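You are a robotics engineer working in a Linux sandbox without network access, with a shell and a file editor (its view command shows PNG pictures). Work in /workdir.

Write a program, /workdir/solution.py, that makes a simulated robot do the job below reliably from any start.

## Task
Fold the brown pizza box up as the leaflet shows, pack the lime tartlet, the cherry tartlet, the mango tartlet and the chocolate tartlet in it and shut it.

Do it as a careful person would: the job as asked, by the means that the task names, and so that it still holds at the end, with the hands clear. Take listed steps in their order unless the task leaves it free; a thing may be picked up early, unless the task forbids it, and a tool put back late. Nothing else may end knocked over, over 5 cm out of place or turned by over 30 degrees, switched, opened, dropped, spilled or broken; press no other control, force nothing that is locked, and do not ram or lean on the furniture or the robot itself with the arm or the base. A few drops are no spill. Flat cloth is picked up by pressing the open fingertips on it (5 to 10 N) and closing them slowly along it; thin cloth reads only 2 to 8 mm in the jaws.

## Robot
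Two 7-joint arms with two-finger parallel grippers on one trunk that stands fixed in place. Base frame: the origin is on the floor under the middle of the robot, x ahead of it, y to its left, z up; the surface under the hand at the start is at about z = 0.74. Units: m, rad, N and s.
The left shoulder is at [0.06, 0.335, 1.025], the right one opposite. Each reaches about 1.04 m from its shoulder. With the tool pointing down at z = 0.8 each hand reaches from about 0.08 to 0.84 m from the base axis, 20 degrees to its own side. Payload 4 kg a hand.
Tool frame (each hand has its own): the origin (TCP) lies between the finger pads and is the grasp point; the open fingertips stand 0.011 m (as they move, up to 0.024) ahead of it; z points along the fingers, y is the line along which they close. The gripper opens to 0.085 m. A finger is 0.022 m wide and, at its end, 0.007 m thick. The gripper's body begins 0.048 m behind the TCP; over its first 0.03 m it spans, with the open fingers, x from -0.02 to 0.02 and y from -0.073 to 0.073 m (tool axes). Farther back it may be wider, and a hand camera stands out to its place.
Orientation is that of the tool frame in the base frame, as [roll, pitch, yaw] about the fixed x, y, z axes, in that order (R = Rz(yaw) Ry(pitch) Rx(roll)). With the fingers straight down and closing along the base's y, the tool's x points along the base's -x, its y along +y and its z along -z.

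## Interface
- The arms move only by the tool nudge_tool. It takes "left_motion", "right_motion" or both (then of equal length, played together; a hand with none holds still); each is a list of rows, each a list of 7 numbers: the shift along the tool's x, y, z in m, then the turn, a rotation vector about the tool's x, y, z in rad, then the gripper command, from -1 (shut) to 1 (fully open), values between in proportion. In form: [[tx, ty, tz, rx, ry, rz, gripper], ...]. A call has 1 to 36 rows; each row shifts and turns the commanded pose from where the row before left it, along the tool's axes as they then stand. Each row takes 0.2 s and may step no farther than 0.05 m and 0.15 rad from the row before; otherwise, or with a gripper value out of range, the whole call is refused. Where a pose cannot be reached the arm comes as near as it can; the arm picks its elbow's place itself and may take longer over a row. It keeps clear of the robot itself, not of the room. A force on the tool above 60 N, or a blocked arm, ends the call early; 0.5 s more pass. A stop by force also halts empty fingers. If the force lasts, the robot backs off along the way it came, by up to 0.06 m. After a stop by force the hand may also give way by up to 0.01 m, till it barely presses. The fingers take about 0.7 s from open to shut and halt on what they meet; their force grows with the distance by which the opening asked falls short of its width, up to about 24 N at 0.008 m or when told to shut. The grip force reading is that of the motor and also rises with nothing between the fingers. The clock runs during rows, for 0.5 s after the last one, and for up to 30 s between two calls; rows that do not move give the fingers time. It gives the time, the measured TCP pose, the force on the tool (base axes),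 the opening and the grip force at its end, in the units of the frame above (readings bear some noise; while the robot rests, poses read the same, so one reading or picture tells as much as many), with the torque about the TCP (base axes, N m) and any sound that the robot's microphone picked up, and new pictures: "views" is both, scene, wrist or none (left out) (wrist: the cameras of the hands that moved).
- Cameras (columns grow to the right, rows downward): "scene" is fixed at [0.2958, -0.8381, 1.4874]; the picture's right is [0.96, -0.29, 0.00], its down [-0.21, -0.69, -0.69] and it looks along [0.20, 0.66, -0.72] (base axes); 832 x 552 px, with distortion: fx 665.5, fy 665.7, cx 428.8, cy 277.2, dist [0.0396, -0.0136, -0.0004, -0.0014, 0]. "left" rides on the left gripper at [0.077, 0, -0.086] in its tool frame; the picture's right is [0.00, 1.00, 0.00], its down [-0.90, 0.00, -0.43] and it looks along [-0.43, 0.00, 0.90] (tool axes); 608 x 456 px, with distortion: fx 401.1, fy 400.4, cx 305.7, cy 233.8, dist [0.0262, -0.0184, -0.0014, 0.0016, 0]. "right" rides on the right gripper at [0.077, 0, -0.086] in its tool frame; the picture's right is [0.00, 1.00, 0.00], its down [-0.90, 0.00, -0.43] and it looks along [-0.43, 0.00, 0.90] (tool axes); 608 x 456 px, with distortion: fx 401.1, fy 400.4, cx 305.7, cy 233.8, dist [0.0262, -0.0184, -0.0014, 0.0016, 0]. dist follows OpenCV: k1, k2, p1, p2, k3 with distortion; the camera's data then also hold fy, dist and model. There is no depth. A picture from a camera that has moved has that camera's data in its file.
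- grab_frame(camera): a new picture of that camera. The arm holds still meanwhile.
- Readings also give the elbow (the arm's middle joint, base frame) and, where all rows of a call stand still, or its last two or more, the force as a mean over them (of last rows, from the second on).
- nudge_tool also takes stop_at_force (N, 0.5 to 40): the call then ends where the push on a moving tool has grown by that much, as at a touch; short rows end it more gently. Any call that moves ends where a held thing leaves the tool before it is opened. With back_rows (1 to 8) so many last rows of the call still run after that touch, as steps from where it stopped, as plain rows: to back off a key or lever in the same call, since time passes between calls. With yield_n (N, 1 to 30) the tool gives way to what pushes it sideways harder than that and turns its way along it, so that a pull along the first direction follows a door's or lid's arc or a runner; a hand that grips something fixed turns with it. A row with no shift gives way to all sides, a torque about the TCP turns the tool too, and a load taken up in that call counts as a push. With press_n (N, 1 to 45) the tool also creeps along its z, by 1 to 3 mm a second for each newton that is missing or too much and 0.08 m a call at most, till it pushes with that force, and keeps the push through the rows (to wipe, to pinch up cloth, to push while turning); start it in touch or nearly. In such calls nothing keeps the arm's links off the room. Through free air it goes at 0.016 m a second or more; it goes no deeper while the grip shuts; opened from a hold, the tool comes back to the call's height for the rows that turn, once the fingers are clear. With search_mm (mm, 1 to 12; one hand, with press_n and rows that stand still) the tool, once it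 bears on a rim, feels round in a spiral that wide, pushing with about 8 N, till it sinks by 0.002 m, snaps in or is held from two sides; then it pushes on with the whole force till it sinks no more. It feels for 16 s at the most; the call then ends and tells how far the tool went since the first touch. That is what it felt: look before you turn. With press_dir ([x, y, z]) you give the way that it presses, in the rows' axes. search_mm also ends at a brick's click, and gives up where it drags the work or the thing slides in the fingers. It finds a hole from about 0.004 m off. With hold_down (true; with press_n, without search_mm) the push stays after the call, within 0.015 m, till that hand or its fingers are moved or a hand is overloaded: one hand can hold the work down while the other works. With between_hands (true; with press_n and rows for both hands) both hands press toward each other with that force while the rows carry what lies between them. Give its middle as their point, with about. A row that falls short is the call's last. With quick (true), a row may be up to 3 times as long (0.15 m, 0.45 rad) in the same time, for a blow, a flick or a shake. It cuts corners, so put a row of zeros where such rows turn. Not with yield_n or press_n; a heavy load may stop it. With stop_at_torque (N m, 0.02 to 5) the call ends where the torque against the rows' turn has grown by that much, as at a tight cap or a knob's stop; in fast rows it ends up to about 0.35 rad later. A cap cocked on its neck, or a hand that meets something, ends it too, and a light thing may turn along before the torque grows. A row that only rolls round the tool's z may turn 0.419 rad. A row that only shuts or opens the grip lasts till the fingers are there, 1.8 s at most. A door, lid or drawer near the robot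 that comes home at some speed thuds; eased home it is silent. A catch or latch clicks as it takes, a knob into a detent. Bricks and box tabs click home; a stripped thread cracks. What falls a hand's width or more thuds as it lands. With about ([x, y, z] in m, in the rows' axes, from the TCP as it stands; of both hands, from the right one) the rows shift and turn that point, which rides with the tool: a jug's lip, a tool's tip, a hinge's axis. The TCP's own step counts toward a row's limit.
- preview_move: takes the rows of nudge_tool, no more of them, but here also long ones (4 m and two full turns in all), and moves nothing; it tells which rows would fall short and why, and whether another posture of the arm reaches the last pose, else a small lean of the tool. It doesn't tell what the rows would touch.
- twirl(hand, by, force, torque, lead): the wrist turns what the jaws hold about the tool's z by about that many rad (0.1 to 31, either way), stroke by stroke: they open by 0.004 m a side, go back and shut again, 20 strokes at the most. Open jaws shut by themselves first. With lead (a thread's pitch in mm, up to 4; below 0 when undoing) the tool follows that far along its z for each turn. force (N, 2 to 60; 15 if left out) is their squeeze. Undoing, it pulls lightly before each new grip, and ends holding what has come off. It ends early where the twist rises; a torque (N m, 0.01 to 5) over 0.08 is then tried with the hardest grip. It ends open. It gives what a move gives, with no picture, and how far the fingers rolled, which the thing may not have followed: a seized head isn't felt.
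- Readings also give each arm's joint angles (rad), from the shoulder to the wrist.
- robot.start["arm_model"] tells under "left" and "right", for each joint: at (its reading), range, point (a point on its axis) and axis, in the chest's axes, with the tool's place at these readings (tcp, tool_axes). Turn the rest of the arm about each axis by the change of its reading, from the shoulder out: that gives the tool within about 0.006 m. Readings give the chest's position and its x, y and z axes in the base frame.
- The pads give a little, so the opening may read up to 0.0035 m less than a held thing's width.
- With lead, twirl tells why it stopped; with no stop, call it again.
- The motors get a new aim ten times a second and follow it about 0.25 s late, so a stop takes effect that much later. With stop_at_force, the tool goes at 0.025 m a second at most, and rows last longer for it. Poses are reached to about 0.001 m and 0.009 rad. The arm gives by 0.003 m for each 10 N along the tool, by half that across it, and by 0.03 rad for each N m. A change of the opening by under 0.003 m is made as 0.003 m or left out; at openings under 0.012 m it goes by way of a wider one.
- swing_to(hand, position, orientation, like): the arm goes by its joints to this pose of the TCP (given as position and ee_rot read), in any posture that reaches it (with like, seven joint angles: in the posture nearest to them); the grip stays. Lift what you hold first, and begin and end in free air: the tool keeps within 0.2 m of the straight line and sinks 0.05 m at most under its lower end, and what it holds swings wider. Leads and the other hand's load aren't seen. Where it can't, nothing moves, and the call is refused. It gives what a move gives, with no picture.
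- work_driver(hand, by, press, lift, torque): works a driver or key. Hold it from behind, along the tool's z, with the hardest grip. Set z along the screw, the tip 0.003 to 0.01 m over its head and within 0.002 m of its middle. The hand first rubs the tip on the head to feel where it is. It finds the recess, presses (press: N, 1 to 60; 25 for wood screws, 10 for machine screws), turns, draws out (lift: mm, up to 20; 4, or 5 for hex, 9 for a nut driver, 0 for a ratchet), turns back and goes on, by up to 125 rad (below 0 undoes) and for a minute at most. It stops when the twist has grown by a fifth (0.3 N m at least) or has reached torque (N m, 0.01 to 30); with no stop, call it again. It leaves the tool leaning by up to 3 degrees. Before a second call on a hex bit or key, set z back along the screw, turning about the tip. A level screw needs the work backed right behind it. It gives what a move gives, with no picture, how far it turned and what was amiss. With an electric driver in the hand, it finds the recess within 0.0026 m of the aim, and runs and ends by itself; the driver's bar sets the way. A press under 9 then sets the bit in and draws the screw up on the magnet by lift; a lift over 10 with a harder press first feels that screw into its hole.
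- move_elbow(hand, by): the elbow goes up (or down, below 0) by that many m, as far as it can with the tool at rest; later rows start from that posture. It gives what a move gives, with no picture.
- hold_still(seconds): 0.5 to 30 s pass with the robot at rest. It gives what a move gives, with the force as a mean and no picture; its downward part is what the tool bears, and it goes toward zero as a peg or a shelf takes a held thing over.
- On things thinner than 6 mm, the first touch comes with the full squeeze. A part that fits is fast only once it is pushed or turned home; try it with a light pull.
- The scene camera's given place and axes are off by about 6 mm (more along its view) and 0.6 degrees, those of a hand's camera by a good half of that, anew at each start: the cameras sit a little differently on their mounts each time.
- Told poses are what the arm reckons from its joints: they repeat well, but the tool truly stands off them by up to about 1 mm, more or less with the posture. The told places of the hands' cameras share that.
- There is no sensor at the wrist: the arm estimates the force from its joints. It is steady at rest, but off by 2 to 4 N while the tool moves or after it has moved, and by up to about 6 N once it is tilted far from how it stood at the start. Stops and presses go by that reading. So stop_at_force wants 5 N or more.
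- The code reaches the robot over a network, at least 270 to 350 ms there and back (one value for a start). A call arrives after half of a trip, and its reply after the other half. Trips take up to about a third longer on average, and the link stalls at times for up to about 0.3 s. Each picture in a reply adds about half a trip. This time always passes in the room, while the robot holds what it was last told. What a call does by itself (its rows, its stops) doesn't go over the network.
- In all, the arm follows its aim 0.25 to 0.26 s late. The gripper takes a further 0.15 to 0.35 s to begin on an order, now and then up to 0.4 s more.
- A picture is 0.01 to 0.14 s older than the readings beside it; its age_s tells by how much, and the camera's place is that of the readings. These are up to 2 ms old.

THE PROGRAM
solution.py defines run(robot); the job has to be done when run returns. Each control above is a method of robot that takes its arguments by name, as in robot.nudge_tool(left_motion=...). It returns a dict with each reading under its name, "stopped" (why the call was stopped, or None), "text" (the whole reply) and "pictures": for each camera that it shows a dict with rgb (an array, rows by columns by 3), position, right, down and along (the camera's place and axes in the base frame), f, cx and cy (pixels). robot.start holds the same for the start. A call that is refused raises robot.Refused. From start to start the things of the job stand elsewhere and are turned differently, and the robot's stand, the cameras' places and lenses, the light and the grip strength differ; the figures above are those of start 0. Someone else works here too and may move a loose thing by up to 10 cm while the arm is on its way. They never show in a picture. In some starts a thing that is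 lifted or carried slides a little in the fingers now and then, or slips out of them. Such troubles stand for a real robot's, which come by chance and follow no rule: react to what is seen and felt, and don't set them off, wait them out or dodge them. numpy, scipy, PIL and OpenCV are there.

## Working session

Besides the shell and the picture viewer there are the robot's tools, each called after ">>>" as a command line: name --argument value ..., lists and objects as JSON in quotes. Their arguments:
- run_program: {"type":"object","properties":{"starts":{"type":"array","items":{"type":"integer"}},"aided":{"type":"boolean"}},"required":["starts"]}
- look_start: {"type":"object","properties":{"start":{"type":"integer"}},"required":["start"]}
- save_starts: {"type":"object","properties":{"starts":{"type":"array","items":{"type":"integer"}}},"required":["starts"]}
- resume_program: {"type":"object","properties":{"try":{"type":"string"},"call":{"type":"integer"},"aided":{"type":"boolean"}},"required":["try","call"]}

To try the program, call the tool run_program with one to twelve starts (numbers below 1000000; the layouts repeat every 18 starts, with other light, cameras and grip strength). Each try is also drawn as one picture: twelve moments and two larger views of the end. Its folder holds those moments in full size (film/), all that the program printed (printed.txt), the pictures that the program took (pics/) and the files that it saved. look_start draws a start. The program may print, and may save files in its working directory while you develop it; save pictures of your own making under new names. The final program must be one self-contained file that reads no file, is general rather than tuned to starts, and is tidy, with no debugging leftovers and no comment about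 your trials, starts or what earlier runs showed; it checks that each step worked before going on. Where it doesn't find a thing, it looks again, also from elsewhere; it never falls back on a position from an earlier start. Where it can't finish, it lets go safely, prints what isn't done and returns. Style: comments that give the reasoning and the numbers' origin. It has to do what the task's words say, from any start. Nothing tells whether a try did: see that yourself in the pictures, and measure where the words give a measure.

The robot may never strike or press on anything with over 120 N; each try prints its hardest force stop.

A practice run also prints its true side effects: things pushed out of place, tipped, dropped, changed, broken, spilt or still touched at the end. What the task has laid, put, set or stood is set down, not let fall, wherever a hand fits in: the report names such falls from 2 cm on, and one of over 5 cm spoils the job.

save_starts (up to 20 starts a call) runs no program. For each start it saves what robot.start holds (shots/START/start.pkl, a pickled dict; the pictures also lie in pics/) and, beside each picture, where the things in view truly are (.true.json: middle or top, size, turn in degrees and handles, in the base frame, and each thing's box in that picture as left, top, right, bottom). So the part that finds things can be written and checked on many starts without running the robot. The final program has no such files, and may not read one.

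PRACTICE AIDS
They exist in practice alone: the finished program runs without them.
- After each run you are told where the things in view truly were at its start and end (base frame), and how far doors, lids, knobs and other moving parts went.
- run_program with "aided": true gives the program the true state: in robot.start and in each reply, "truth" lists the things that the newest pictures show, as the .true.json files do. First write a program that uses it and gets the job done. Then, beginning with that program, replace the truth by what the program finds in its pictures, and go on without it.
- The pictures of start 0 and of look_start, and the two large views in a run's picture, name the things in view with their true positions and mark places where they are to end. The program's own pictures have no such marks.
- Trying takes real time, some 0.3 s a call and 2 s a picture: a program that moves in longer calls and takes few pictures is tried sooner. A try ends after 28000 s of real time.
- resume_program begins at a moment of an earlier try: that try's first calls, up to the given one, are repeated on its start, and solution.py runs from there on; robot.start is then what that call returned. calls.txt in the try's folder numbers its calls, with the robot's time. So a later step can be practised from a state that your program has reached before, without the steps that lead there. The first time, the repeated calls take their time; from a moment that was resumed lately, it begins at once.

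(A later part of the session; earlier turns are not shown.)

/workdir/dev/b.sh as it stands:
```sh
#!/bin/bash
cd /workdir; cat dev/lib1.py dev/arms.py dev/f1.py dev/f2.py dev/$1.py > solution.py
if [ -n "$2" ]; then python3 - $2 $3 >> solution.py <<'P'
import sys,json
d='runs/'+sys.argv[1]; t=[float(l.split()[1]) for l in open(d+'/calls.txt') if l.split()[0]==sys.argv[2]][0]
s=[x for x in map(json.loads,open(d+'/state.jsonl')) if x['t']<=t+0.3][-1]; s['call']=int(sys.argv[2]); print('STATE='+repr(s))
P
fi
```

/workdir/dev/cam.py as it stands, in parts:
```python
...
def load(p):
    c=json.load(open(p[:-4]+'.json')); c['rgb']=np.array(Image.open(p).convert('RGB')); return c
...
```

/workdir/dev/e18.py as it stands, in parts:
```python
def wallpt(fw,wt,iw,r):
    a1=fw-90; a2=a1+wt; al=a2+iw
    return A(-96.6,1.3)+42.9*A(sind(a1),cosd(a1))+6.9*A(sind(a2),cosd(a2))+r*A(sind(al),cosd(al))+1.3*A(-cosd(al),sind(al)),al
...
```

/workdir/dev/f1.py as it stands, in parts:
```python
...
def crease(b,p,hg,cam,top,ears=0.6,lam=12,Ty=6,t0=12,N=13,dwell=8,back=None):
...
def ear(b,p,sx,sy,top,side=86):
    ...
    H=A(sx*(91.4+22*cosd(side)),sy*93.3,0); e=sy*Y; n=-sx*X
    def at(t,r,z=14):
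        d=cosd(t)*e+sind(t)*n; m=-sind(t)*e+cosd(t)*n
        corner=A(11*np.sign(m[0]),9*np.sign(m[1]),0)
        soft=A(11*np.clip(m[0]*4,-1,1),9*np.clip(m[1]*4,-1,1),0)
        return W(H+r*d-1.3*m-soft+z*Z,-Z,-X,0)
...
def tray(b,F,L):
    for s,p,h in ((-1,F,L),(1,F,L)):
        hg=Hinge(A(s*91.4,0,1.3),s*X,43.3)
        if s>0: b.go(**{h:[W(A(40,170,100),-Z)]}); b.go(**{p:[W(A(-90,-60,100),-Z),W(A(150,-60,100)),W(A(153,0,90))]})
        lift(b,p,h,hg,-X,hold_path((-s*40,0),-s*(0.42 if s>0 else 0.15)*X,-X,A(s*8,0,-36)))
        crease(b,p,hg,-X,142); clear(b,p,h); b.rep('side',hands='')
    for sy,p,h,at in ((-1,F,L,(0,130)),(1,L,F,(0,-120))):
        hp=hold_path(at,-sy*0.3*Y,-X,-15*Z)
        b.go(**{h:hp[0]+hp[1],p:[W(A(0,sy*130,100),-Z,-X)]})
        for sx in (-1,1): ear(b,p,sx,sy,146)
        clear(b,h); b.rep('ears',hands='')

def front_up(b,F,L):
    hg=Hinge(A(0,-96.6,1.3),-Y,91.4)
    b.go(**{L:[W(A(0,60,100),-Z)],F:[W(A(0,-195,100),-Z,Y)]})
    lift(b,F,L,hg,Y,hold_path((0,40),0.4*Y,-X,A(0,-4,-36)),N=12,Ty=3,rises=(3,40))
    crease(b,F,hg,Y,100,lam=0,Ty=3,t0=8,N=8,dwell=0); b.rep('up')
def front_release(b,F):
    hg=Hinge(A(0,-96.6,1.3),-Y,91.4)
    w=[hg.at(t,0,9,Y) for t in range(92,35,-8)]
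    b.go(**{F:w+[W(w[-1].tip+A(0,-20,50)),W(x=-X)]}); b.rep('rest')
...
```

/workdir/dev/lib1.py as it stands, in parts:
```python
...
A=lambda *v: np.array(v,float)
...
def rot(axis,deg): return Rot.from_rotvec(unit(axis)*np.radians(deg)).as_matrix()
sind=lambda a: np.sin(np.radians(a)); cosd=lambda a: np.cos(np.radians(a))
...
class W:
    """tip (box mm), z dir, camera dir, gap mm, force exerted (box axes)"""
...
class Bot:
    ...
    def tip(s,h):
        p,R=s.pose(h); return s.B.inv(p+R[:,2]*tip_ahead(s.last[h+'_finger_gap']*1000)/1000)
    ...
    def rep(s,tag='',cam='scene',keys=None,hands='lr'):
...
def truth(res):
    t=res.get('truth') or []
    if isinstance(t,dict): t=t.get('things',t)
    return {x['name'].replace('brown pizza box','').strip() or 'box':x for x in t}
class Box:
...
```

```bash
cd /workdir; for r in 037 038 042 043 044; do echo "== $r"; grep -h "^\[\|STOP\|!!" runs/${r}_start1/printed.txt | cut -c1-150 | tail -14; done; cat dev/e21.py dev/e22.py | head -40
```

```text
== 037
[54] a |r [ -1.2 -64.3  54.6] F[ 0.1 -2.  -9.9] iw=20.3 wt=57.0 fw=93.2 rfe=111.9 lfe=112.0 ls=80.4 box[-1.9  1.2] 6.0
[56] b |r [ -1.1 -82.4  46.4] F[-0.3 -3.2 -7.9] iw=21.8 wt=85.3 fw=72.4 lfe=87.9 ls=88.1 box[-1.9  1.2] 6.0
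[58] c |r [ -1.1 -69.7  46. ] F[-0.   2.6 -5.6] iw=14.0 wt=81.4 fw=89.0 ls=88.1 box[-1.9  1.2] 6.0
[60] d |r [ -0.8 -68.   43.7] F[ -0.9  -1.2 -13.8] iw=15.4 wt=91.4 fw=90.7 ls=91.7 box[-1.9  1.2] 6.0
[62] e |r [ -1.  -68.3  41.7] F[  6.2   2.  -31.2] iw=19.2 wt=91.6 fw=90.7 ls=91.8 box[-1.9  1.2] 6.0
[64] f |r [ -0.5 -64.   15. ] F[  2.6 -10.9 -14.6] iw=57.4 wt=98.3 fw=89.6 ls=91.2 box[-1.9  1.2] 6.0
[66] g |r [ -0.1 -65.4  14.6] F[  1.5 -23.  -13.5] iw=60.4 wt=97.3 fw=88.5 ls=91.1 box[-1.9  1.2] 6.0
[68] h |r [ -0.1 -66.3  14.6] F[  0.3 -26.2 -16.4] iw=61.8 wt=96.3 fw=88.5 ls=91.1 box[-1.   0.1] 6.0
[70] off |r [ -0.6 -55.2  69.2] F[1.4 2.1 0.3] iw=34.2 wt=55.9 fw=51.2 rfe=84.2 lfe=81.5 ls=79.4 box[-1.   0.1] 6.0
== 038
[61] e |r [ -2.1 -60.2  14.6] F[ 0.5 -3.9 -2.4] iw=53.5 wt=97.7 fw=89.2 rfe=90.3 ls=90.2 box[-1.9  1.2] 6.0
[63] f |r [ -2.2 -64.7  12.9] F[  2.1 -19.6  -2.8] iw=61.2 wt=96.7 fw=88.5 rfe=89.5 ls=90.2 box[-1.9  1.2] 6.0
[65] g |r [ -1.2 -69.   14.6] F[  2.4 -26.7  -4.5] iw=62.9 wt=95.6 fw=88.5 rfe=89.5 ls=90.1 box[-1.2 -1.9] 6.0
[67] h |r [ -0.8 -71.   14.7] F[  2.1 -30.   -8.9] iw=64.8 wt=94.2 fw=88.5 rfe=89.5 ls=90.0 box[-0.4 -4. ] 6.0
[69] off |r [ -1.3 -54.7  70.3] F[0.6 1.6 0. ] iw=35.8 wt=55.6 fw=51.1 rfe=84.2 lfe=81.5 ls=79.4 box[-1.4 -3.9] 6.0
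== 042
[10] top |r [-75.3  -0.1  20.7] F[ 7.8  0.7 -8.2] ls=144.2 lbe=-22.8 lfe=-22.9 box[ 1.  -0.1] 6.0
[13] side ls=85.7 lfe=-9.7 lbe=-9.7 box[0. 0.] 6.0
[26] top |r [73.4 -0.4 20.9] F[-8.2 -0.1 -7.7] rs=144.7 ls=85.7 rbe=-24.2 rfe=-24.2 lbe=-9.7 lfe=-9.7 box[-1.   0.1] 6.0
[29] side rs=86.0 ls=85.7 rbe=-10.6 rfe=-10.6 lbe=-9.7 lfe=-9.7 box[-1.   0.1] 6.0
[38] ears rfe=84.3 rbe=-10.6 lbe=-9.7 rs=83.4 lfe=80.8 box[-1.   0.1] 6.0
[47] ears rbe=83.6 rfe=84.3 lfe=80.8 rs=81.6 lbe=82.7 box[-1.   0.1] 6.0
[56] up |l [-0.5 40.5  2.5] F[ -3.   -3.2 -30.5] |r [  0.1 -92.9  83.3] F[ 0.4  2.6 -1.6] iw=7.8 wt=29.9 rbe=83.6 fw=82.0 lbe=82.7 rfe=87.9 rs=81.6 lf
[58] rest |l [-0.6 40.4  2.5] F[ -2.8  -3.  -30.4] |r [  -0.6 -202.6   95.1] F[-0.6  1.5  1.7] rbe=83.6 lbe=82.7 rs=81.6 ls=82.1 wt=16.1 fw=41.3 rfe=8
== 043
[61] e |r [ -2.2 -56.8  13. ] F[ 0.4 -4.6 -0.9] iw=50.5 wt=97.5 fw=88.2 rfe=89.5 ls=90.1 box[-1.9  1.2] 6.0
[63] f |r [ -1.7 -64.8  13.1] F[  3.1 -21.2  -0.4] iw=61.8 wt=96.3 fw=88.5 ls=90.0 box[-1.9  1.2] 6.0
[65] g |r [ -0.6 -68.6  16.1] F[  1.9 -25.2  -0.3] iw=78.7 wt=85.1 fw=88.3 ls=89.8 box[-1.   0.1] 6.0
[67] h |r [ -0.3 -73.5  16.7] F[  3.7 -29.9  -2.5] iw=95.1 wt=75.0 fw=88.7 ls=89.7 box[-1.1 -0.9] 6.0
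[69] off |r [ -0.6 -55.3  70.7] F[ 1.   1.3 -0.4] iw=50.5 wt=55.5 fw=51.2 rfe=84.2 lfe=81.5 ls=79.4 box[-1.   0.1] 6.0
== 044
[68] lean |r [ -1.8 -82.1  10. ] F[ -4.3 -10.1   4.9] iw=116.0 wt=63.6 fw=90.3 ls=87.9 box[-1.5 -4.9] 6.0
[70] (-13, -12) |r [ -2.4 -82.2   6.2] F[ -1.3 -13.2  -9.9] iw=116.1 fw=90.3 wt=63.6 ls=87.9 box[-1.5 -4.9] 6.0
[72] (-13, -22) |r [ -2.4 -82.3   5.8] F[ -1.6 -14.5 -18.1] iw=114.0 fw=90.2 wt=65.8 ls=87.9 box[-1.5 -4.9] 6.0
[74] (-13, -30) |r [ -2.5 -82.6   4.6] F[ -2.  -15.1 -24.9] iw=102.6 fw=89.6 wt=77.8 ls=88.5 box[-1.5 -4.9] 6.0
  !! heard: click, click
[76] (-13, -40) |r [ -2.7 -82.4   3.9] F[ -2.8 -14.5 -32.7] iw=99.1 fw=89.5 wt=81.4 ls=88.6 box[-1.5 -4.9] 6.0
[78] off |r [ -2.8 -58.9  75.1] F[0.7 0.5 0.6] wt=81.0 iw=97.9 fw=89.4 ls=88.7 lfe=89.5 box[-1.5 -4.9] 6.0
def main(robot):
    b=Bot(robot); P='left'; H='right'
    b.go(left=[W(b.tip(P)+A(0,0,4),n=3),W(A(0,40,110),-Z),W(A(-140,243,110))],right=[W(A(0,-60,110),-Z)])
    b.go(right=[W(A(40,150,110),-Z)])
    wings(b,P,H); flap(b,P,H)
def main(robot):
    b=Bot(robot); P='left'; H='right'; hg=Hinge(A(87-2.4,243,1.3),X,35.5); u=hg.u; cam=-X; N=21; Ty=6
    deg=lambda mm: np.degrees(np.arcsin(mm/hg.L))
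    def f(t): return -N*np.interp(t,[15,35],[1,0.8])*hg.rad(t)+Ty*min(1,0.13+0.095*t)*hg.tan(t)
    def go(tag,w):
        r=b.go(**{P:w},views='wrist'); z=b.B.R.T@b.pose(P)[1][:,2]; T=truth(r)
        print(tag,b.tip(P),'F',b.force(P),'lean out %.1f'%np.degrees(-z@u),'wing',T.get('right lid wing',{}).get('now'),'H',b.tip(H))
    go('table',[hg.at(0,0,0,cam,-4*Z,2,off=3),W(n=2)])
    go('push',[hg.at(0,0,0,cam,-4*Z),W(f=-N*u-3*Z,n=3),W(n=2)])
    for mm in (0,1,2,3,4,5,6,8,10): t=deg(mm); go(mm,[hg.at(t,0,0,cam,f(t))])
```

```bash
cd /workdir; python3 - <<'P'
s=open('dev/f1.py').read()
s=s.replace("def at(t,r,z=14):","def at(t,r,z=6.5):").replace("crease(b,p,hg,-X,142)","crease(b,p,hg,-X,145)")
a=s.index('def front_release')
new='''def wallpt(al,r):
    wt=np.interp(al,[0,90,130,150,165,180],[0,66,88,93,85,70])
    return A(-96.6,44.2)+6.9*A(sind(wt),cosd(wt))+r*A(sind(al),cosd(al))+1.3*A(-cosd(al),sind(al))
def front_over(b,F,L):
    K=['inner wall','wall top','front wall','left side','left front ear','right front ear']
    def at(al,r,f=None,n=2):
        c=wallpt(al,r); lean=np.interp(al,[120,160],[0,0.15])
        return W(A(0,c[0]+np.interp(al,[70,90],[-11,11]),c[1]-11*lean),-Z-lean*Y,Y,0,220/(r+3)*A(0,cosd(al),-sind(al)) if f is None else A(0,*f),n)
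    def go(tag,*w,hold=None):
        b.go(**{F:list(w)},**({L:[W(f=A(0,*hold),n=sum(x.n for x in w))]} if hold else {}),views='wrist'); b.rep(tag,hands=F[0],keys=K)
    go('70',*[at(a,36) for a in (30,40,50,60,70)],hold=(-3,-38))
    go('100',at(80,35),at(90,33),at(100,33),hold=(0,-38))
    go('130',at(110,33),at(120,34),at(130,35))
    go('155',at(140,36),at(148,37),at(155,38),hold=(5,-46))
    go('165',at(160,38,(-14,-1)),at(165,38,(-22,0),3),hold=(12,-50))
    go('175',at(170,38,(-26,1),3),at(175,38,(-28,2),3),hold=(17,-50))
    go('180',at(180,38,(-28,0),4),W(n=2))
    t=b.tip(F)
    go('down',W(t-2*Z,f=A(0,-26,-14),n=4))
    go('off',W(t+A(0,2,0),n=4),W(t+A(0,12,3),n=3),W(t+A(0,25,30),n=3),W(t+A(0,25,70),n=2),hold=(0,-30))
'''
open('dev/f1.py','w').write(s[:a]+new)
P
cat > dev/e30.py <<'E'
def main(robot):
    b=Bot(robot,Box(truth(robot.start))); tray(b,'right','left'); front_up(b,'right','left'); b.B.c=np.array(b.T['box']['centre'])*A(1,1,0)+Z0*Z; front_over(b,'right','left')
E
dev/b.sh e30
```

```text
(no output)
```

>>> run_program --starts '[1]' --aided true

```text
start 1: the program ran to its end; ended at 230 s after 80 calls; force stops 0; side effects: pie box is still touched; pie box back is still touched; picture: runs/058_start1/film.png
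truly, at the start (base frame, m): brown pizza box middle [0.507, -0.097, 0.741], turned 6.0 degrees; lime tartlet middle [0.431, 0.328, 0.755], turned 153.0 degrees; brown pizza box inside top [0.507, -0.095, 0.743], turned 6.0 degrees; cherry tartlet middle [0.34, -0.35, 0.755], turned 63.0 degrees; mango tartlet middle [0.617, 0.35, 0.755], turned -73.0 degrees; chocolate tartlet middle [0.653, -0.421, 0.755], turned 80.0 degrees; brown pizza box front wall middle [0.52, -0.215, 0.741], turned to -0.0 degrees (shut 90.0, open 0.0); brown pizza box wall top middle [0.522, -0.239, 0.741], turned to 0.0 degrees (shut 90.0, open 0.0); brown pizza box inner wall middle [0.525, -0.264, 0.741], turned to 0.0 degrees (shut 90.0, open 0.0); brown pizza box left front ear middle [0.407, -0.228, 0.741], turned to -0.0 degrees (shut 90.0, open 0.0); brown pizza box right front ear middle [0.632, -0.205, 0.741], turned to -0.0 degrees (shut 90.0, open 0.0); brown pizza box left side middle [0.395, -0.109, 0.741], turned to 0.0 degrees (shut 90.0, open 0.0); brown pizza box right side middle [0.62, -0.085, 0.741], turned to 0.0 degrees (shut 90.0, open 0.0); brown pizza box lid middle [0.483, 0.133, 0.741], turned to 0.0 degrees (shut 90.0, open 0.0); brown pizza box left lid wing middle [0.38, 0.125, 0.741], turned to 0.0 degrees (shut 90.0, open 0.0); brown pizza box lid flap middle [0.472, 0.241, 0.741], turned to 0.0 degrees (shut 90.0, open 0.0)
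truly, at the end (base frame, m): brown pizza box middle [0.508, -0.151, 0.741], turned 5.0 degrees; lime tartlet middle [0.431, 0.328, 0.755], turned 153.0 degrees; brown pizza box inside top [0.508, -0.149, 0.743], turned 5.0 degrees; cherry tartlet middle [0.34, -0.35, 0.755], turned 63.0 degrees; chocolate tartlet middle [0.653, -0.421, 0.755], turned 80.0 degrees; brown pizza box back wall middle [0.498, -0.033, 0.741], turned to 0.2 degrees (shut 90.0, open 0.0); brown pizza box right back ear middle [0.568, -0.05, 0.764], turned to 85.6 degrees (shut 90.0, open 0.0); brown pizza box left back ear middle [0.431, -0.06, 0.764], turned to 82.2 degrees (shut 90.0, open 0.0); brown pizza box inner wall middle [0.517, -0.255, 0.795], turned to 33.3 degrees (shut 90.0, open 0.0); brown pizza box right side middle [0.6, -0.143, 0.763], turned to 87.2 degrees (shut 90.0, open 0.0); brown pizza box left side middle [0.415, -0.158, 0.763], turned to 86.9 degrees (shut 90.0, open 0.0); brown pizza box lid middle [0.488, 0.08, 0.742], turned to -0.2 degrees (shut 90.0, open 0.0); brown pizza box wall top middle [0.518, -0.272, 0.779], turned to 56.4 degrees (shut 90.0, open 0.0); brown pizza box right front ear middle [0.581, -0.24, 0.764], turned to 86.2 degrees (shut 90.0, open 0.0); brown pizza box front wall middle [0.517, -0.26, 0.759], turned to 51.7 degrees (shut 90.0, open 0.0); brown pizza box left front ear middle [0.45, -0.252, 0.764], turned to 84.7 degrees (shut 90.0, open 0.0)
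truly, parts that move: brown pizza box front wall turns from 90 (shut) to 0 (open) degrees: -0 at the start, -0.1 to 91.1 on the way, 51.7 at the end; brown pizza box wall top turns from 90 (shut) to 0 (open) degrees: 0 at the start, 0 to 96.6 on the way, 56.4 at the end; brown pizza box inner wall turns from 90 (shut) to 0 (open) degrees: 0 at the start, 0 to 61.9 on the way, 33.3 at the end; brown pizza box left front ear turns from 90 (shut) to 0 (open) degrees: -0 at the start, -27.7 to 140 on the way, 84.7 at the end; brown pizza box right front ear turns from 90 (shut) to 0 (open) degrees: -0 at the start, -27.9 to 147.4 on the way, 86.2 at the end; brown pizza box left side turns from 90 (shut) to 0 (open) degrees: 0 at the start, 0 to 145.9 on the way, 86.9 at the end; brown pizza box right side turns from 90 (shut) to 0 (open) degrees: 0 at the start, 0 to 146.4 on the way, 87.2 at the end; brown pizza box lid turns from 90 (shut) to 0 (open) degrees: 0 at the start, -0.2 to 0.3 on the way, -0.2 at the end
  edge -0.5 [18.1  1.6 -0.4]
  up [-145.    -0.     2.7] [21.5  0.8  2.1]
  edge -0.1 [19.7  2.1 -3.9]
  up [-137.1    0.    24.4] [16.1  0.3 -1.4]
  now 142.9
  now 144.8
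[12] top |r [-74.3   0.1  19.8] F[  7.2  -0.8 -10.7] ls=145.9 lbe=-27.6 lfe=-27.7 box[ 1.  -0.1] 6.0
[15] side ls=86.8 lbe=-12.7 lfe=-12.7 box[0. 0.] 6.0
  edge -0.8 [-21.9   0.7  -4. ]
  up [143.4  -0.6   3.2] [-20.5   1.1   0.2]
  edge -1.5 [-21.1   1.   -3.1]
  up [134.4  -0.8  25.5] [-17.6   0.   -4. ]
  now 144.2
[29] top |r [72.8 -0.3 20.1] F[-8.4  1.8 -8.8] rs=146.4 ls=86.8 rbe=-27.9 rfe=-27.9 lbe=-12.7 lfe=-12.7 box[-2.   0.2] 6.0
[32] side rs=86.9 ls=86.7 rbe=-13.0 rfe=-13.0 lbe=-12.7 lfe=-12.7 box[-2.   0.2] 6.0
[41] ears rfe=86.2 rs=84.1 rbe=-13.0 lbe=-12.6 lfe=81.3 box[-2.   0.2] 6.0
[50] ears rbe=86.1 rfe=86.1 lfe=81.3 rs=84.3 lbe=82.7 box[-3.   0.3] 6.0
  edge -1.7 [ 0.1 10.2 -2.7]
  up [   0.3 -197.1    2.9] [ 0.2 12.7  0.2]
  edge -0.0 [-1.1 13.  -1.1]
  up [   0.1 -186.1   39.3] [-0.2  7.6 -1. ]
[61] up |l [-0.2 39.7  2.5] F[ -2.6  -0.8 -29.9] |r [ -0.  -96.3  84.2] F[ 0.6  3.1 -0.7] iw=7.2 wt=21.2 rbe=86.1 fw=84.2 lbe=82.7 rs=84.3 rfe=88.6 lfe=88.5 ls=83.2 box[-2.9  1.3] 6.0
[63] 70 |r [ -0.4 -68.2  61.1] F[-0.1  0.7 -4.1] iw=12.3 wt=57.1 fw=91.0 rfe=96.3 lfe=96.9 ls=83.7 box[0. 0.] 6.0
[65] 100 |r [ -0.5 -49.   42.4] F[-0.3  3.  -8.5] iw=39.4 wt=62.2 fw=91.0 rfe=98.3 ls=85.1 box[0. 0.] 6.0
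[67] 130 |r [ -1.2 -53.8  21. ] F[ 0.  -0.7 -2.9] iw=46.6 wt=89.5 fw=88.7 rfe=91.1 ls=88.9 box[0. 0.] 6.0
[69] 155 |r [  0.6 -58.7  15.6] F[  2.3  -5.2 -14.9] iw=49.6 wt=96.2 fw=88.1 ls=89.9 box[0. 0.] 6.0
  STOP stopped in row 5 (left hand): the arm was blocked (hand on the other a
[71] 165 |r [  2.7 -65.1  16.3] F[ 2.8  0.6 -4.2] iw=56.8 wt=96.6 fw=88.4 ls=90.0 box[-0.1 -1. ] 6.0
  STOP stopped in row 6 (left hand): the arm was blocked (hand on the other a
[73] 175 |r [  3.9 -67.6  16.6] F[ 2.3  0.4 -4.4] iw=56.4 wt=96.5 fw=88.3 ls=89.9 box[ 0.7 -3.1] 6.0
[75] 180 |r [  2.8 -87.   17.8] F[  1.3 -15.6 -22. ] iw=61.9 wt=96.3 fw=88.5 ls=89.9 box[  0.  -19.1] 6.0
[77] down |r [  -2.1 -108.2    5.2] F[ 1.5 -3.2  0.7] iw=51.6 fw=86.7 wt=86.8 ls=89.8 box[ -1.8 -55.1] 5.0
[79] off |r [  1.8 -62.6  87.3] F[-1.1  2.1  0.5] iw=33.3 ls=86.9 wt=56.4 rfe=86.2 fw=51.7 lfe=84.7 box[ -1.8 -55.1] 5.0
```

```bash
cd /workdir; sed -i 's/lean=np.interp(al,\[120,160\],\[0,0.15\])/lean=np.interp(al,[120,160],[0,0.1])/; s/hold_path((0,40),0.4\*Y/hold_path((0,80),0.6*Y/' dev/f1.py
cat > dev/e30.py <<'E'
def main(robot):
    b=Bot(robot); front_up(b,'right','left'); b.B.c=np.array(b.T['box']['centre'])*A(1,1,0)+Z0*Z; front_over(b,'right','left')
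E
dev/b.sh e30 058_start1 50
```

```text
(no output)
```

>>> resume_program --try "058_start1" --call 50 --aided true

```text
start 1: the program ran to its end; ended at 231 s after 29 calls; force stops 0; side effects: pie box is still touched; picture: runs/059_start1/film.png
truly, at the start (base frame, m): brown pizza box middle [0.507, -0.097, 0.741], turned 6.0 degrees; lime tartlet middle [0.431, 0.328, 0.755], turned 153.0 degrees; brown pizza box inside top [0.507, -0.095, 0.743], turned 6.0 degrees; cherry tartlet middle [0.34, -0.35, 0.755], turned 63.0 degrees; mango tartlet middle [0.617, 0.35, 0.755], turned -73.0 degrees; chocolate tartlet middle [0.653, -0.421, 0.755], turned 80.0 degrees; brown pizza box front wall middle [0.52, -0.215, 0.741], turned to -0.0 degrees (shut 90.0, open 0.0); brown pizza box wall top middle [0.522, -0.239, 0.741], turned to 0.0 degrees (shut 90.0, open 0.0); brown pizza box inner wall middle [0.525, -0.264, 0.741], turned to 0.0 degrees (shut 90.0, open 0.0); brown pizza box left front ear middle [0.407, -0.228, 0.741], turned to -0.0 degrees (shut 90.0, open 0.0); brown pizza box right front ear middle [0.632, -0.205, 0.741], turned to -0.0 degrees (shut 90.0, open 0.0); brown pizza box left side middle [0.395, -0.109, 0.741], turned to 0.0 degrees (shut 90.0, open 0.0); brown pizza box right side middle [0.62, -0.085, 0.741], turned to 0.0 degrees (shut 90.0, open 0.0); brown pizza box lid middle [0.483, 0.133, 0.741], turned to 0.0 degrees (shut 90.0, open 0.0); brown pizza box left lid wing middle [0.38, 0.125, 0.741], turned to 0.0 degrees (shut 90.0, open 0.0); brown pizza box lid flap middle [0.472, 0.241, 0.741], turned to 0.0 degrees (shut 90.0, open 0.0)
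truly, at the end (base frame, m): brown pizza box middle [0.504, -0.096, 0.741], turned 6.0 degrees; lime tartlet middle [0.431, 0.328, 0.755], turned 153.0 degrees; brown pizza box inside top [0.503, -0.095, 0.743], turned 6.0 degrees; cherry tartlet middle [0.34, -0.35, 0.755], turned 63.0 degrees; mango tartlet middle [0.617, 0.35, 0.755], turned -73.0 degrees; chocolate tartlet middle [0.653, -0.421, 0.755], turned 80.0 degrees; brown pizza box back wall middle [0.491, 0.021, 0.742], turned to 0.4 degrees (shut 90.0, open 0.0); brown pizza box right back ear middle [0.561, 0.005, 0.763], turned to 86.1 degrees (shut 90.0, open 0.0); brown pizza box left back ear middle [0.427, -0.008, 0.763], turned to 82.6 degrees (shut 90.0, open 0.0); brown pizza box wall top middle [0.513, -0.189, 0.785], turned to 80.2 degrees (shut 90.0, open 0.0); brown pizza box inner wall middle [0.513, -0.186, 0.765], turned to 98.7 degrees (shut 90.0, open 0.0); brown pizza box front wall middle [0.514, -0.193, 0.763], turned to 89.4 degrees (shut 90.0, open 0.0); brown pizza box left front ear middle [0.449, -0.196, 0.763], turned to 89.6 degrees (shut 90.0, open 0.0); brown pizza box right front ear middle [0.578, -0.183, 0.763], turned to 89.6 degrees (shut 90.0, open 0.0); brown pizza box right side middle [0.595, -0.087, 0.763], turned to 89.9 degrees (shut 90.0, open 0.0); brown pizza box left side middle [0.413, -0.106, 0.763], turned to 89.9 degrees (shut 90.0, open 0.0)
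truly, parts that move: brown pizza box front wall turns from 90 (shut) to 0 (open) degrees: -0 at the start, -0.1 to 91.1 on the way, 89.4 at the end; brown pizza box wall top turns from 90 (shut) to 0 (open) degrees: 0 at the start, 0 to 96.9 on the way, 80.2 at the end; brown pizza box inner wall turns from 90 (shut) to 0 (open) degrees: 0 at the start, 0 to 108.7 on the way, 98.7 at the end; brown pizza box left front ear turns from 90 (shut) to 0 (open) degrees: -0 at the start, -27.7 to 140 on the way, 89.6 at the end; brown pizza box right front ear turns from 90 (shut) to 0 (open) degrees: -0 at the start, -27.9 to 147.4 on the way, 89.6 at the end; brown pizza box left side turns from 90 (shut) to 0 (open) degrees: 0 at the start, 0 to 145.9 on the way, 89.9 at the end; brown pizza box right side turns from 90 (shut) to 0 (open) degrees: 0 at the start, 0 to 146.4 on the way, 89.9 at the end; brown pizza box lid turns from 90 (shut) to 0 (open) degrees: 0 at the start, -0.4 to 0.3 on the way, -0.4 at the end
  edge -1.7 [-0.9 11.2 -2.7]
  up [  -1.3 -197.2    2.3] [ 0.1 12.   1.1]
  edge -0.1 [-0.3 10.6 -2.6]
  up [  -0.6 -185.6   39.4] [ 0.2  7.2 -1.3]
[60] up |l [-0.9 79.9  3. ] F[ -1.3  -2.  -29.9] |r [ -0.9 -95.5  83.3] F[ 0.6  3.2 -0.8] iw=7.0 wt=19.7 rbe=86.1 lbe=82.7 fw=85.7 rfe=88.9 lfe=88.8 rs=84.3 ls=83.2 box[-2.9  1.3] 6.0
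[62] 70 |r [ -1.4 -68.   61.4] F[-0.7  0.8 -4.9] iw=12.3 wt=57.3 fw=91.0 lfe=97.0 rfe=96.4 ls=83.7 box[0. 0.] 6.0
[64] 100 |r [ -1.5 -48.4  42.1] F[ 0.7  3.1 -8.7] iw=41.5 wt=61.3 fw=91.0 rfe=97.9 ls=85.0 box[0. 0.] 6.0
[66] 130 |r [ -2.  -52.5  21. ] F[ 0.4  0.9 -4.3] iw=48.2 wt=86.4 fw=89.9 rfe=92.6 ls=88.7 box[0. 0.] 6.0
[68] 155 |r [ -1.3 -62.9   8.6] F[-0.4 -3.6 -1.7] iw=60.8 wt=96.9 fw=88.5 ls=90.0 box[0. 0.] 6.0
[70] 165 |r [ -1.4 -67.2   9.6] F[ -0.6 -20.6  -1.8] iw=81.4 wt=83.3 fw=88.4 ls=89.9 box[0. 0.] 6.0
[72] 175 |r [ -1.4 -78.7  10.1] F[  1.5 -22.4  -3.9] iw=107.7 wt=72.6 fw=89.8 lfe=89.6 rfe=89.6 ls=89.9 box[-0.1 -1. ] 6.0
[74] 180 |r [ -1.5 -78.8   9.8] F[  2.3 -27.4  -5.4] iw=104.5 wt=75.9 fw=89.7 lfe=89.5 rfe=89.5 ls=89.9 box[-0.1 -1. ] 6.0
[76] down |r [ -1.5 -78.8   7.9] F[ -1.7 -25.4 -11. ] iw=100.4 wt=80.2 fw=89.6 lfe=89.5 rfe=89.5 ls=89.9 box[-0.1 -1. ] 6.0
  !! heard: click, click
[78] off |r [ -1.6 -54.8  80.3] F[-1.   1.8  0.5] wt=80.2 iw=98.7 fw=89.4 lfe=89.6 rfe=89.6 ls=89.9 box[0. 0.] 6.0
```

```bash
cd /workdir
cat dev/lay.py; python3 dev/lay.py; cat dev/cam.py; cat dev/kin.py; ls shots/3 shots/3/pics; python3 -c "
import json;d=json.load(open('shots/3/pics/000_scene.true.json'));print(type(d));print(json.dumps(d)[:1200])"
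```

```text
import json,glob,numpy as np
np.set_printoptions(precision=0,suppress=True,linewidth=200)
for s in range(18):
    T={}
    for f in glob.glob(f'shots/{s}/pics/*.true.json'):
        for t in json.load(open(f))['things']: T[t['name']]=t
    b=T['brown pizza box']; c=np.array(b['centre'][:2]); a=np.radians(b['yaw']); ey=np.array([-np.sin(a),np.cos(a)]); ex=np.array([np.cos(a),np.sin(a)]); ex*=np.sign(ex[0])
    M=np.array([ex,ey]); o=f"{s:2d} c{c*1000} {b['yaw']:4.0f} "
    for k in('lime','mango','cherry','chocolate'):
        t=T.get(k+' tartlet'); o+=f" {k[:3]}{M@(np.array(t['centre'][:2])-c)*1000}" if t else f' {k[:3]}?'
    t=T.get('box leaflet')
    if t: o+=f" leaf{np.array(t['centre'])*1000} {t['yaw']} {t['size']} tilt {t.get('tilt')}"
    print(o)
 0 c[473. -71.]  163  lim[ -18. -309.] man[ 189. -326.] che[168. 421.] cho[268. 233.]
 1 c[507. -97.]    6  lim[-31. 431.] man[156. 433.] che[-193. -234.] cho[ 111. -337.]
 2 c[502. -19.]   11  lim[128. 444.] man[204. 349.] che[-174. -334.] cho[ 105. -339.]
 3 c[ 575. -197.]   -5  lim[145. 480.] man[-22. 489.] che[  91. -296.] cho[ 226. -167.]
 4 c[ 507. -144.]   14  lim[208. 352.] man[380. 174.] che[   1. -237.] cho[ 112. -302.]
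 5 c[601. 109.]   36  lim[234. 319.] man[308. 151.] che[-230. -380.] cho[-147. -242.]
 6 c[ 609. -133.]    5  lim[-61. 416.] man[134. 386.] che[ -87. -275.] cho[  37. -336.]
 7 c[612. -91.]  -18  lim[-204.  359.] man[ 41. 447.] che[ 102. -304.] cho[ 251. -369.]
 8 c[ 541. -139.]  -26  lim[-273.  346.] man[-170.  461.] che[ 104. -292.] cho[ 207. -269.]
 9 c[576.  66.]   13  lim[ 53. 413.] man[249. 357.] che[   3. -372.] cho[ 105. -296.]
10 c[609. -37.]   21  lim[169. 362.] man[308. 225.] che[-147. -218.] cho[ -71. -310.]
11 c[594.  64.]  168  lim[ -48. -324.] man[ 129. -379.] che[-28. 415.] cho[168. 381.]
12 c[578. -32.]  -14  lim[ -8. 429.] man[-216.  293.] che[ -54. -372.] cho[ 129. -398.]
13 c[594.  38.]   21  lim[ 84. 415.] man[264. 214.] che[-208. -338.] cho[ -96. -370.]
14 c[636. -62.]   31  lim[105. 457.] man[290. 282.] che[-118. -260.] cho[  12. -327.]
15 c[645. -53.]   -8  lim[-158.  364.] man[ 23. 427.] che[  14. -330.] cho[ 121. -231.]
16 c[542. -37.]  -16  lim[-194.  146.] man[-21. 425.] che[  -1. -360.] cho[  59. -275.]
17 c[561.   4.]  -19  lim[-150.  239.] man[-208.  362.] che[  87. -469.] cho[ 134. -346.]
import json,numpy as np,cv2
from PIL import Image
def load(p):
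    c=json.load(open(p[:-4]+'.json')); c['rgb']=np.array(Image.open(p).convert('RGB')); return c
def proj(c,P):
    P=np.asarray(P,float); d=P-np.array(c['position'])
    z=d@np.array(c['along']); x=d@np.array(c['right'])/z; y=d@np.array(c['down'])/z
    k1,k2,p1,p2,k3=c['dist']; r2=x*x+y*y; f=1+k1*r2+k2*r2*r2
    return np.stack([c['f']*(x*f+2*p1*x*y+p2*(r2+2*x*x))+c['cx'],c['fy']*(y*f+p1*(r2+2*y*y)+2*p2*x*y)+c['cy']],-1)
def ortho(c,o,ex,ey,xr,yr,res):
    xs=np.arange(xr[0],xr[1],res); ys=np.arange(yr[0],yr[1],res)
    X,Y=np.meshgrid(xs,ys); P=np.array(o)+X[...,None]*np.array(ex)+Y[...,None]*np.array(ey)
    uv=proj(c,P).astype(np.float32)
    return cv2.remap(c['rgb'],uv[...,0],uv[...,1],cv2.INTER_CUBIC)
import numpy as np,pickle
from scipy.spatial.transform import Rotation as Rot
def rodr(a,t):
    K=np.array([[0,-a[2],a[1]],[a[2],0,-a[0]],[-a[1],a[0],0]]); return np.eye(3)+np.sin(t)*K+(1-np.cos(t))*K@K
class Arm:
    def __init__(s,start,h):
        m=start['arm_model'][h]; s.at=np.array(m['at']); s.lim=np.array(m['range'])
        C=np.array(start['chest position']); s.pt=np.array(m['point'])+C; s.ax=np.array(m['axis']); s.ax/=np.linalg.norm(s.ax,axis=1)[:,None]
        s.tcp=np.array(m['tcp'])+C; s.R0=Rot.from_matrix(np.array(m['tool_axes']).T).as_matrix()
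    def fk(s,q):
        R=np.eye(3); t=np.zeros(3); P=[];A=[]
        for p,a,d in zip(s.pt,s.ax,q-s.at):
            P.append(R@p+t); A.append(R@a); Q=rodr(a,d); t=t+R@(p-Q@p); R=R@Q
        return R@s.tcp+t,R@s.R0,np.array(P),np.array(A)
    def ik(s,p,R,q,n=60,margin=0.0):
        q=np.array(q,float)
        for i in range(n):
            c,C,P,A=s.fk(q); e=np.r_[p-c,0.3*Rot.from_matrix(R@C.T).as_rotvec()]
            if np.linalg.norm(e)<1e-4: break
            J=np.vstack([np.cross(A,c-P).T,0.3*A.T]); free=np.ones(7,bool)
            for k in range(2):
                dq=(J*free).T@np.linalg.solve((J*free)@(J*free).T+1e-4*np.eye(6),e)
                bad=((q<=s.lim[:,0]+margin)&(dq<0))|((q>=s.lim[:,1]-margin)&(dq>0))
                if not bad.any(): break
                free&=~bad
            q=np.clip(q+dq*min(1,0.3/np.abs(dq).max()),s.lim[:,0]+margin,s.lim[:,1]-margin)
        return q,np.linalg.norm(e)
shots/3:
pics
start.pkl

shots/3/pics:
000_left.json
000_left.png
000_left.true.json
000_right.json
000_right.png
000_right.true.json
000_scene.json
000_scene.png
000_scene.true.json
<class 'dict'>
{"time_s": 0.0, "things": [{"name": "brown pizza box", "centre": [0.575, -0.197, 0.741], "size": [0.183, 0.193, 0.003], "yaw": -5.0, "tilt": 0, "foot_top_z": [0.74, 0.743], "box": [413, 237, 529, 309]}, {"name": "lime tartlet", "centre": [0.761, 0.269, 0.755], "size": [0.054, 0.054, 0.03], "yaw": -99.0, "tilt": 0, "foot_top_z": [0.74, 0.77], "box": [258, 408, 296, 443]}, {"name": "brown pizza box inside", "top": [0.575, -0.195, 0.743], "size": [0.156, 0.156], "yaw": -5.0}, {"name": "cherry tartlet", "centre": [0.64, -0.5, 0.755], "size": [0.054, 0.054, 0.03], "yaw": -70.0, "tilt": 0, "foot_top_z": [0.74, 0.77]}, {"name": "mango tartlet", "centre": [0.596, 0.292, 0.755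], "size": [0.054, 0.054, 0.03], "yaw": 106.0, "tilt": 0, "foot_top_z": [0.74, 0.77], "box": [356, 449, 396, 488]}, {"name": "chocolate tartlet", "centre": [0.786, -0.383, 0.755], "size": [0.054, 0.054, 0.03], "yaw": -86.0, "tilt": 0, "foot_top_z": [0.74, 0.77], "box": [400, 192, 417, 209]}, {"name": "brown pizza box lid flap", "centre": [0.607, 0.142, 0.741], "handles": [[0.608, 0.151, 0.741]], "moves": "turns", "axis": [1.0, -0.09, 0.0], "pivot": [0.605, 0.125, 0.741], "now": 0.0, "shut_open": [90.0, 0.0], "box": [36
```

```bash
cd /workdir; cat > dev/e31.py <<'E'
def main(robot):
    b=Bot(robot,Box(truth(robot.start))); pts={'right':A(-40,-100,0),'left':A(40,220,0)}
    cam=b.B.R.T@-X
    b.go(**{h:[W(p+100*Z,-Z,cam,0),W(p+12*Z),W(p+2.6*Z,n=2),W(f=-12*Z,n=2)] for h,p in pts.items()}); b.rep('down')
    def at(h,d,a,N,fr): 
        p=rot(Z,a)@(pts[h]-A(0,83,0))+A(0,83,0)+d+2.6*Z
        return W(p,f=-N*Z)
    for d,a,N,st in ((A(-30,0,0),0,12,0.005),(A(-60,0,0),0,12,0.015),(A(-60,0,0),-10,5,0.005),(A(-60,0,0),-20,25,0.005)):
        t0={h:b.tip(h) for h in pts}
        b.go(**{h:[at(h,d,a,N,0)] for h in pts},step=st); b.rep(str((d,a,N,st)))
E
dev/b.sh e31
```

```text
(no output)
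```

>>> run_program --starts '[14]' --aided true

```text
start 14: the program ran to its end; ended at 15 s after 10 calls; force stops 0; side effects: pie box is still touched; pie box lid is still touched; pie box left side is still touched; picture: runs/060_start14/film.png
truly, at the start (base frame, m): brown pizza box middle [0.636, -0.062, 0.741], turned 31.0 degrees; lime tartlet middle [0.49, 0.384, 0.755], turned -75.0 degrees; brown pizza box inside top [0.635, -0.06, 0.743], turned 31.0 degrees; cherry tartlet middle [0.669, -0.346, 0.755], turned 83.0 degrees; mango tartlet middle [0.739, 0.329, 0.755], turned 162.0 degrees; chocolate tartlet middle [0.815, -0.336, 0.755], turned 76.0 degrees; brown pizza box left front ear middle [0.599, -0.223, 0.741], turned to 0.0 degrees (shut 90.0, open 0.0); brown pizza box left side middle [0.538, -0.119, 0.741], turned to 0.0 degrees (shut 90.0, open 0.0); brown pizza box lid flap middle [0.463, 0.231, 0.741], turned to 0.0 degrees (shut 90.0, open 0.0); brown pizza box lid middle [0.518, 0.138, 0.741], turned to 0.0 degrees (shut 90.0, open 0.0); brown pizza box right lid wing middle [0.606, 0.193, 0.741], turned to 0.0 degrees (shut 90.0, open 0.0); brown pizza box wall top middle [0.708, -0.185, 0.741], turned to 0.0 degrees (shut 90.0, open 0.0); brown pizza box inner wall middle [0.721, -0.206, 0.741], turned to 0.0 degrees (shut 90.0, open 0.0); brown pizza box front wall middle [0.696, -0.163, 0.741], turned to -0.0 degrees (shut 90.0, open 0.0); brown pizza box left lid wing middle [0.427, 0.087, 0.741], turned to 0.0 degrees (shut 90.0, open 0.0); brown pizza box back wall middle [0.575, 0.04, 0.741], turned to -0.0 degrees (shut 90.0, open 0.0)
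truly, at the end (base frame, m): brown pizza box middle [0.6, -0.092, 0.742], turned 23.0 degrees; lime tartlet middle [0.49, 0.384, 0.755], turned -75.0 degrees; brown pizza box inside top [0.6, -0.09, 0.743], turned 23.0 degrees; cherry tartlet middle [0.669, -0.346, 0.755], turned 83.0 degrees; mango tartlet middle [0.739, 0.329, 0.755], turned 162.0 degrees; chocolate tartlet middle [0.815, -0.336, 0.755], turned 76.0 degrees; brown pizza box lid middle [0.51, 0.121, 0.741], turned to 0.1 degrees (shut 90.0, open 0.0); brown pizza box left front ear middle [0.544, -0.247, 0.742], turned to 0.2 degrees (shut 90.0, open 0.0); brown pizza box right lid wing middle [0.604, 0.164, 0.742], turned to 0.4 degrees (shut 90.0, open 0.0); brown pizza box left side middle [0.496, -0.136, 0.741], turned to -0.1 degrees (shut 90.0, open 0.0); brown pizza box back wall middle [0.554, 0.017, 0.741], turned to -0.1 degrees (shut 90.0, open 0.0); brown pizza box front wall middle [0.647, -0.201, 0.741], turned to 0.0 degrees (shut 90.0, open 0.0); brown pizza box wall top middle [0.656, -0.224, 0.742], turned to 0.0 degrees (shut 90.0, open 0.0); brown pizza box right back ear middle [0.658, 0.06, 0.742], turned to 0.0 degrees (shut 90.0, open 0.0); brown pizza box inner wall middle [0.666, -0.246, 0.742], turned to 0.0 degrees (shut 90.0, open 0.0); brown pizza box lid flap middle [0.467, 0.221, 0.742], turned to 0.3 degrees (shut 90.0, open 0.0)
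truly, parts that move: brown pizza box left front ear turns from 90 (shut) to 0 (open) degrees: 0 at the start, 0 to 0.2 on the way, 0.2 at the end; brown pizza box left side turns from 90 (shut) to 0 (open) degrees: 0 at the start, -0.1 to 0.1 on the way, -0.1 at the end; brown pizza box lid flap turns from 90 (shut) to 0 (open) degrees: 0 at the start, 0 to 0.3 on the way, 0.3 at the end; brown pizza box lid turns from 90 (shut) to 0 (open) degrees: 0 at the start, 0 to 0.2 on the way, 0.1 at the end; brown pizza box right lid wing turns from 90 (shut) to 0 (open) degrees: 0 at the start, 0 to 0.4 on the way, 0.4 at the end; brown pizza box wall top turns from 90 (shut) to 0 (open) degrees: 0 at the start, 0 to 0 on the way, 0 at the end; brown pizza box inner wall turns from 90 (shut) to 0 (open) degrees: 0 at the start, 0 to 0 on the way, 0 at the end; brown pizza box front wall turns from 90 (shut) to 0 (open) degrees: -0 at the start, -0 to 0.1 on the way, 0 at the end
[1] down |l [ 40.2 220.2   3. ] F[  1.6  -0.3 -15. ] |r [ -40.1 -100.1    2.1] F[ 0.1  0.9 -7.8]  box[0. 0.] 31.0
[3] (array([-30.,   0.,   0.]), 0, 12, 0.005) |l [ 13.3 221.6   2.9] F[ -5.4   0.8 -12.1] |r [-67.8 -98.8   2. ] F[ -4.2   0.6 -10.7]  box[-20.1   1.6] 31.0
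[5] (array([-60.,   0.,   0.]), 0, 12, 0.015) |l [-15.7 220.9   3. ] F[ -5.9   0.9 -12.3] |r [-97.9 -99.3   2.3] F[-2.7  0.1 -9.8]  box[-41.7   0.5] 32.0
[7] (array([-60.,   0.,   0.]), -10, 5, 0.005) |l [  1.6 212.    3.2] F[ 5.5 -2.  -7.5] |r [-130.4  -89.7    2.2] F[-2.   0.3 -4. ]  box[-43.7  -2.9] 27.0
[9] (array([-60.,   0.,   0.]), -20, 25, 0.005) |l [ 17.4 201.1   2.6] F[ 10.9  -6.1 -28.4] |r [-156.1  -77.4    2.1] F[ -9.4   4.2 -21.7]  box[-46.3  -7.2] 23.0
```

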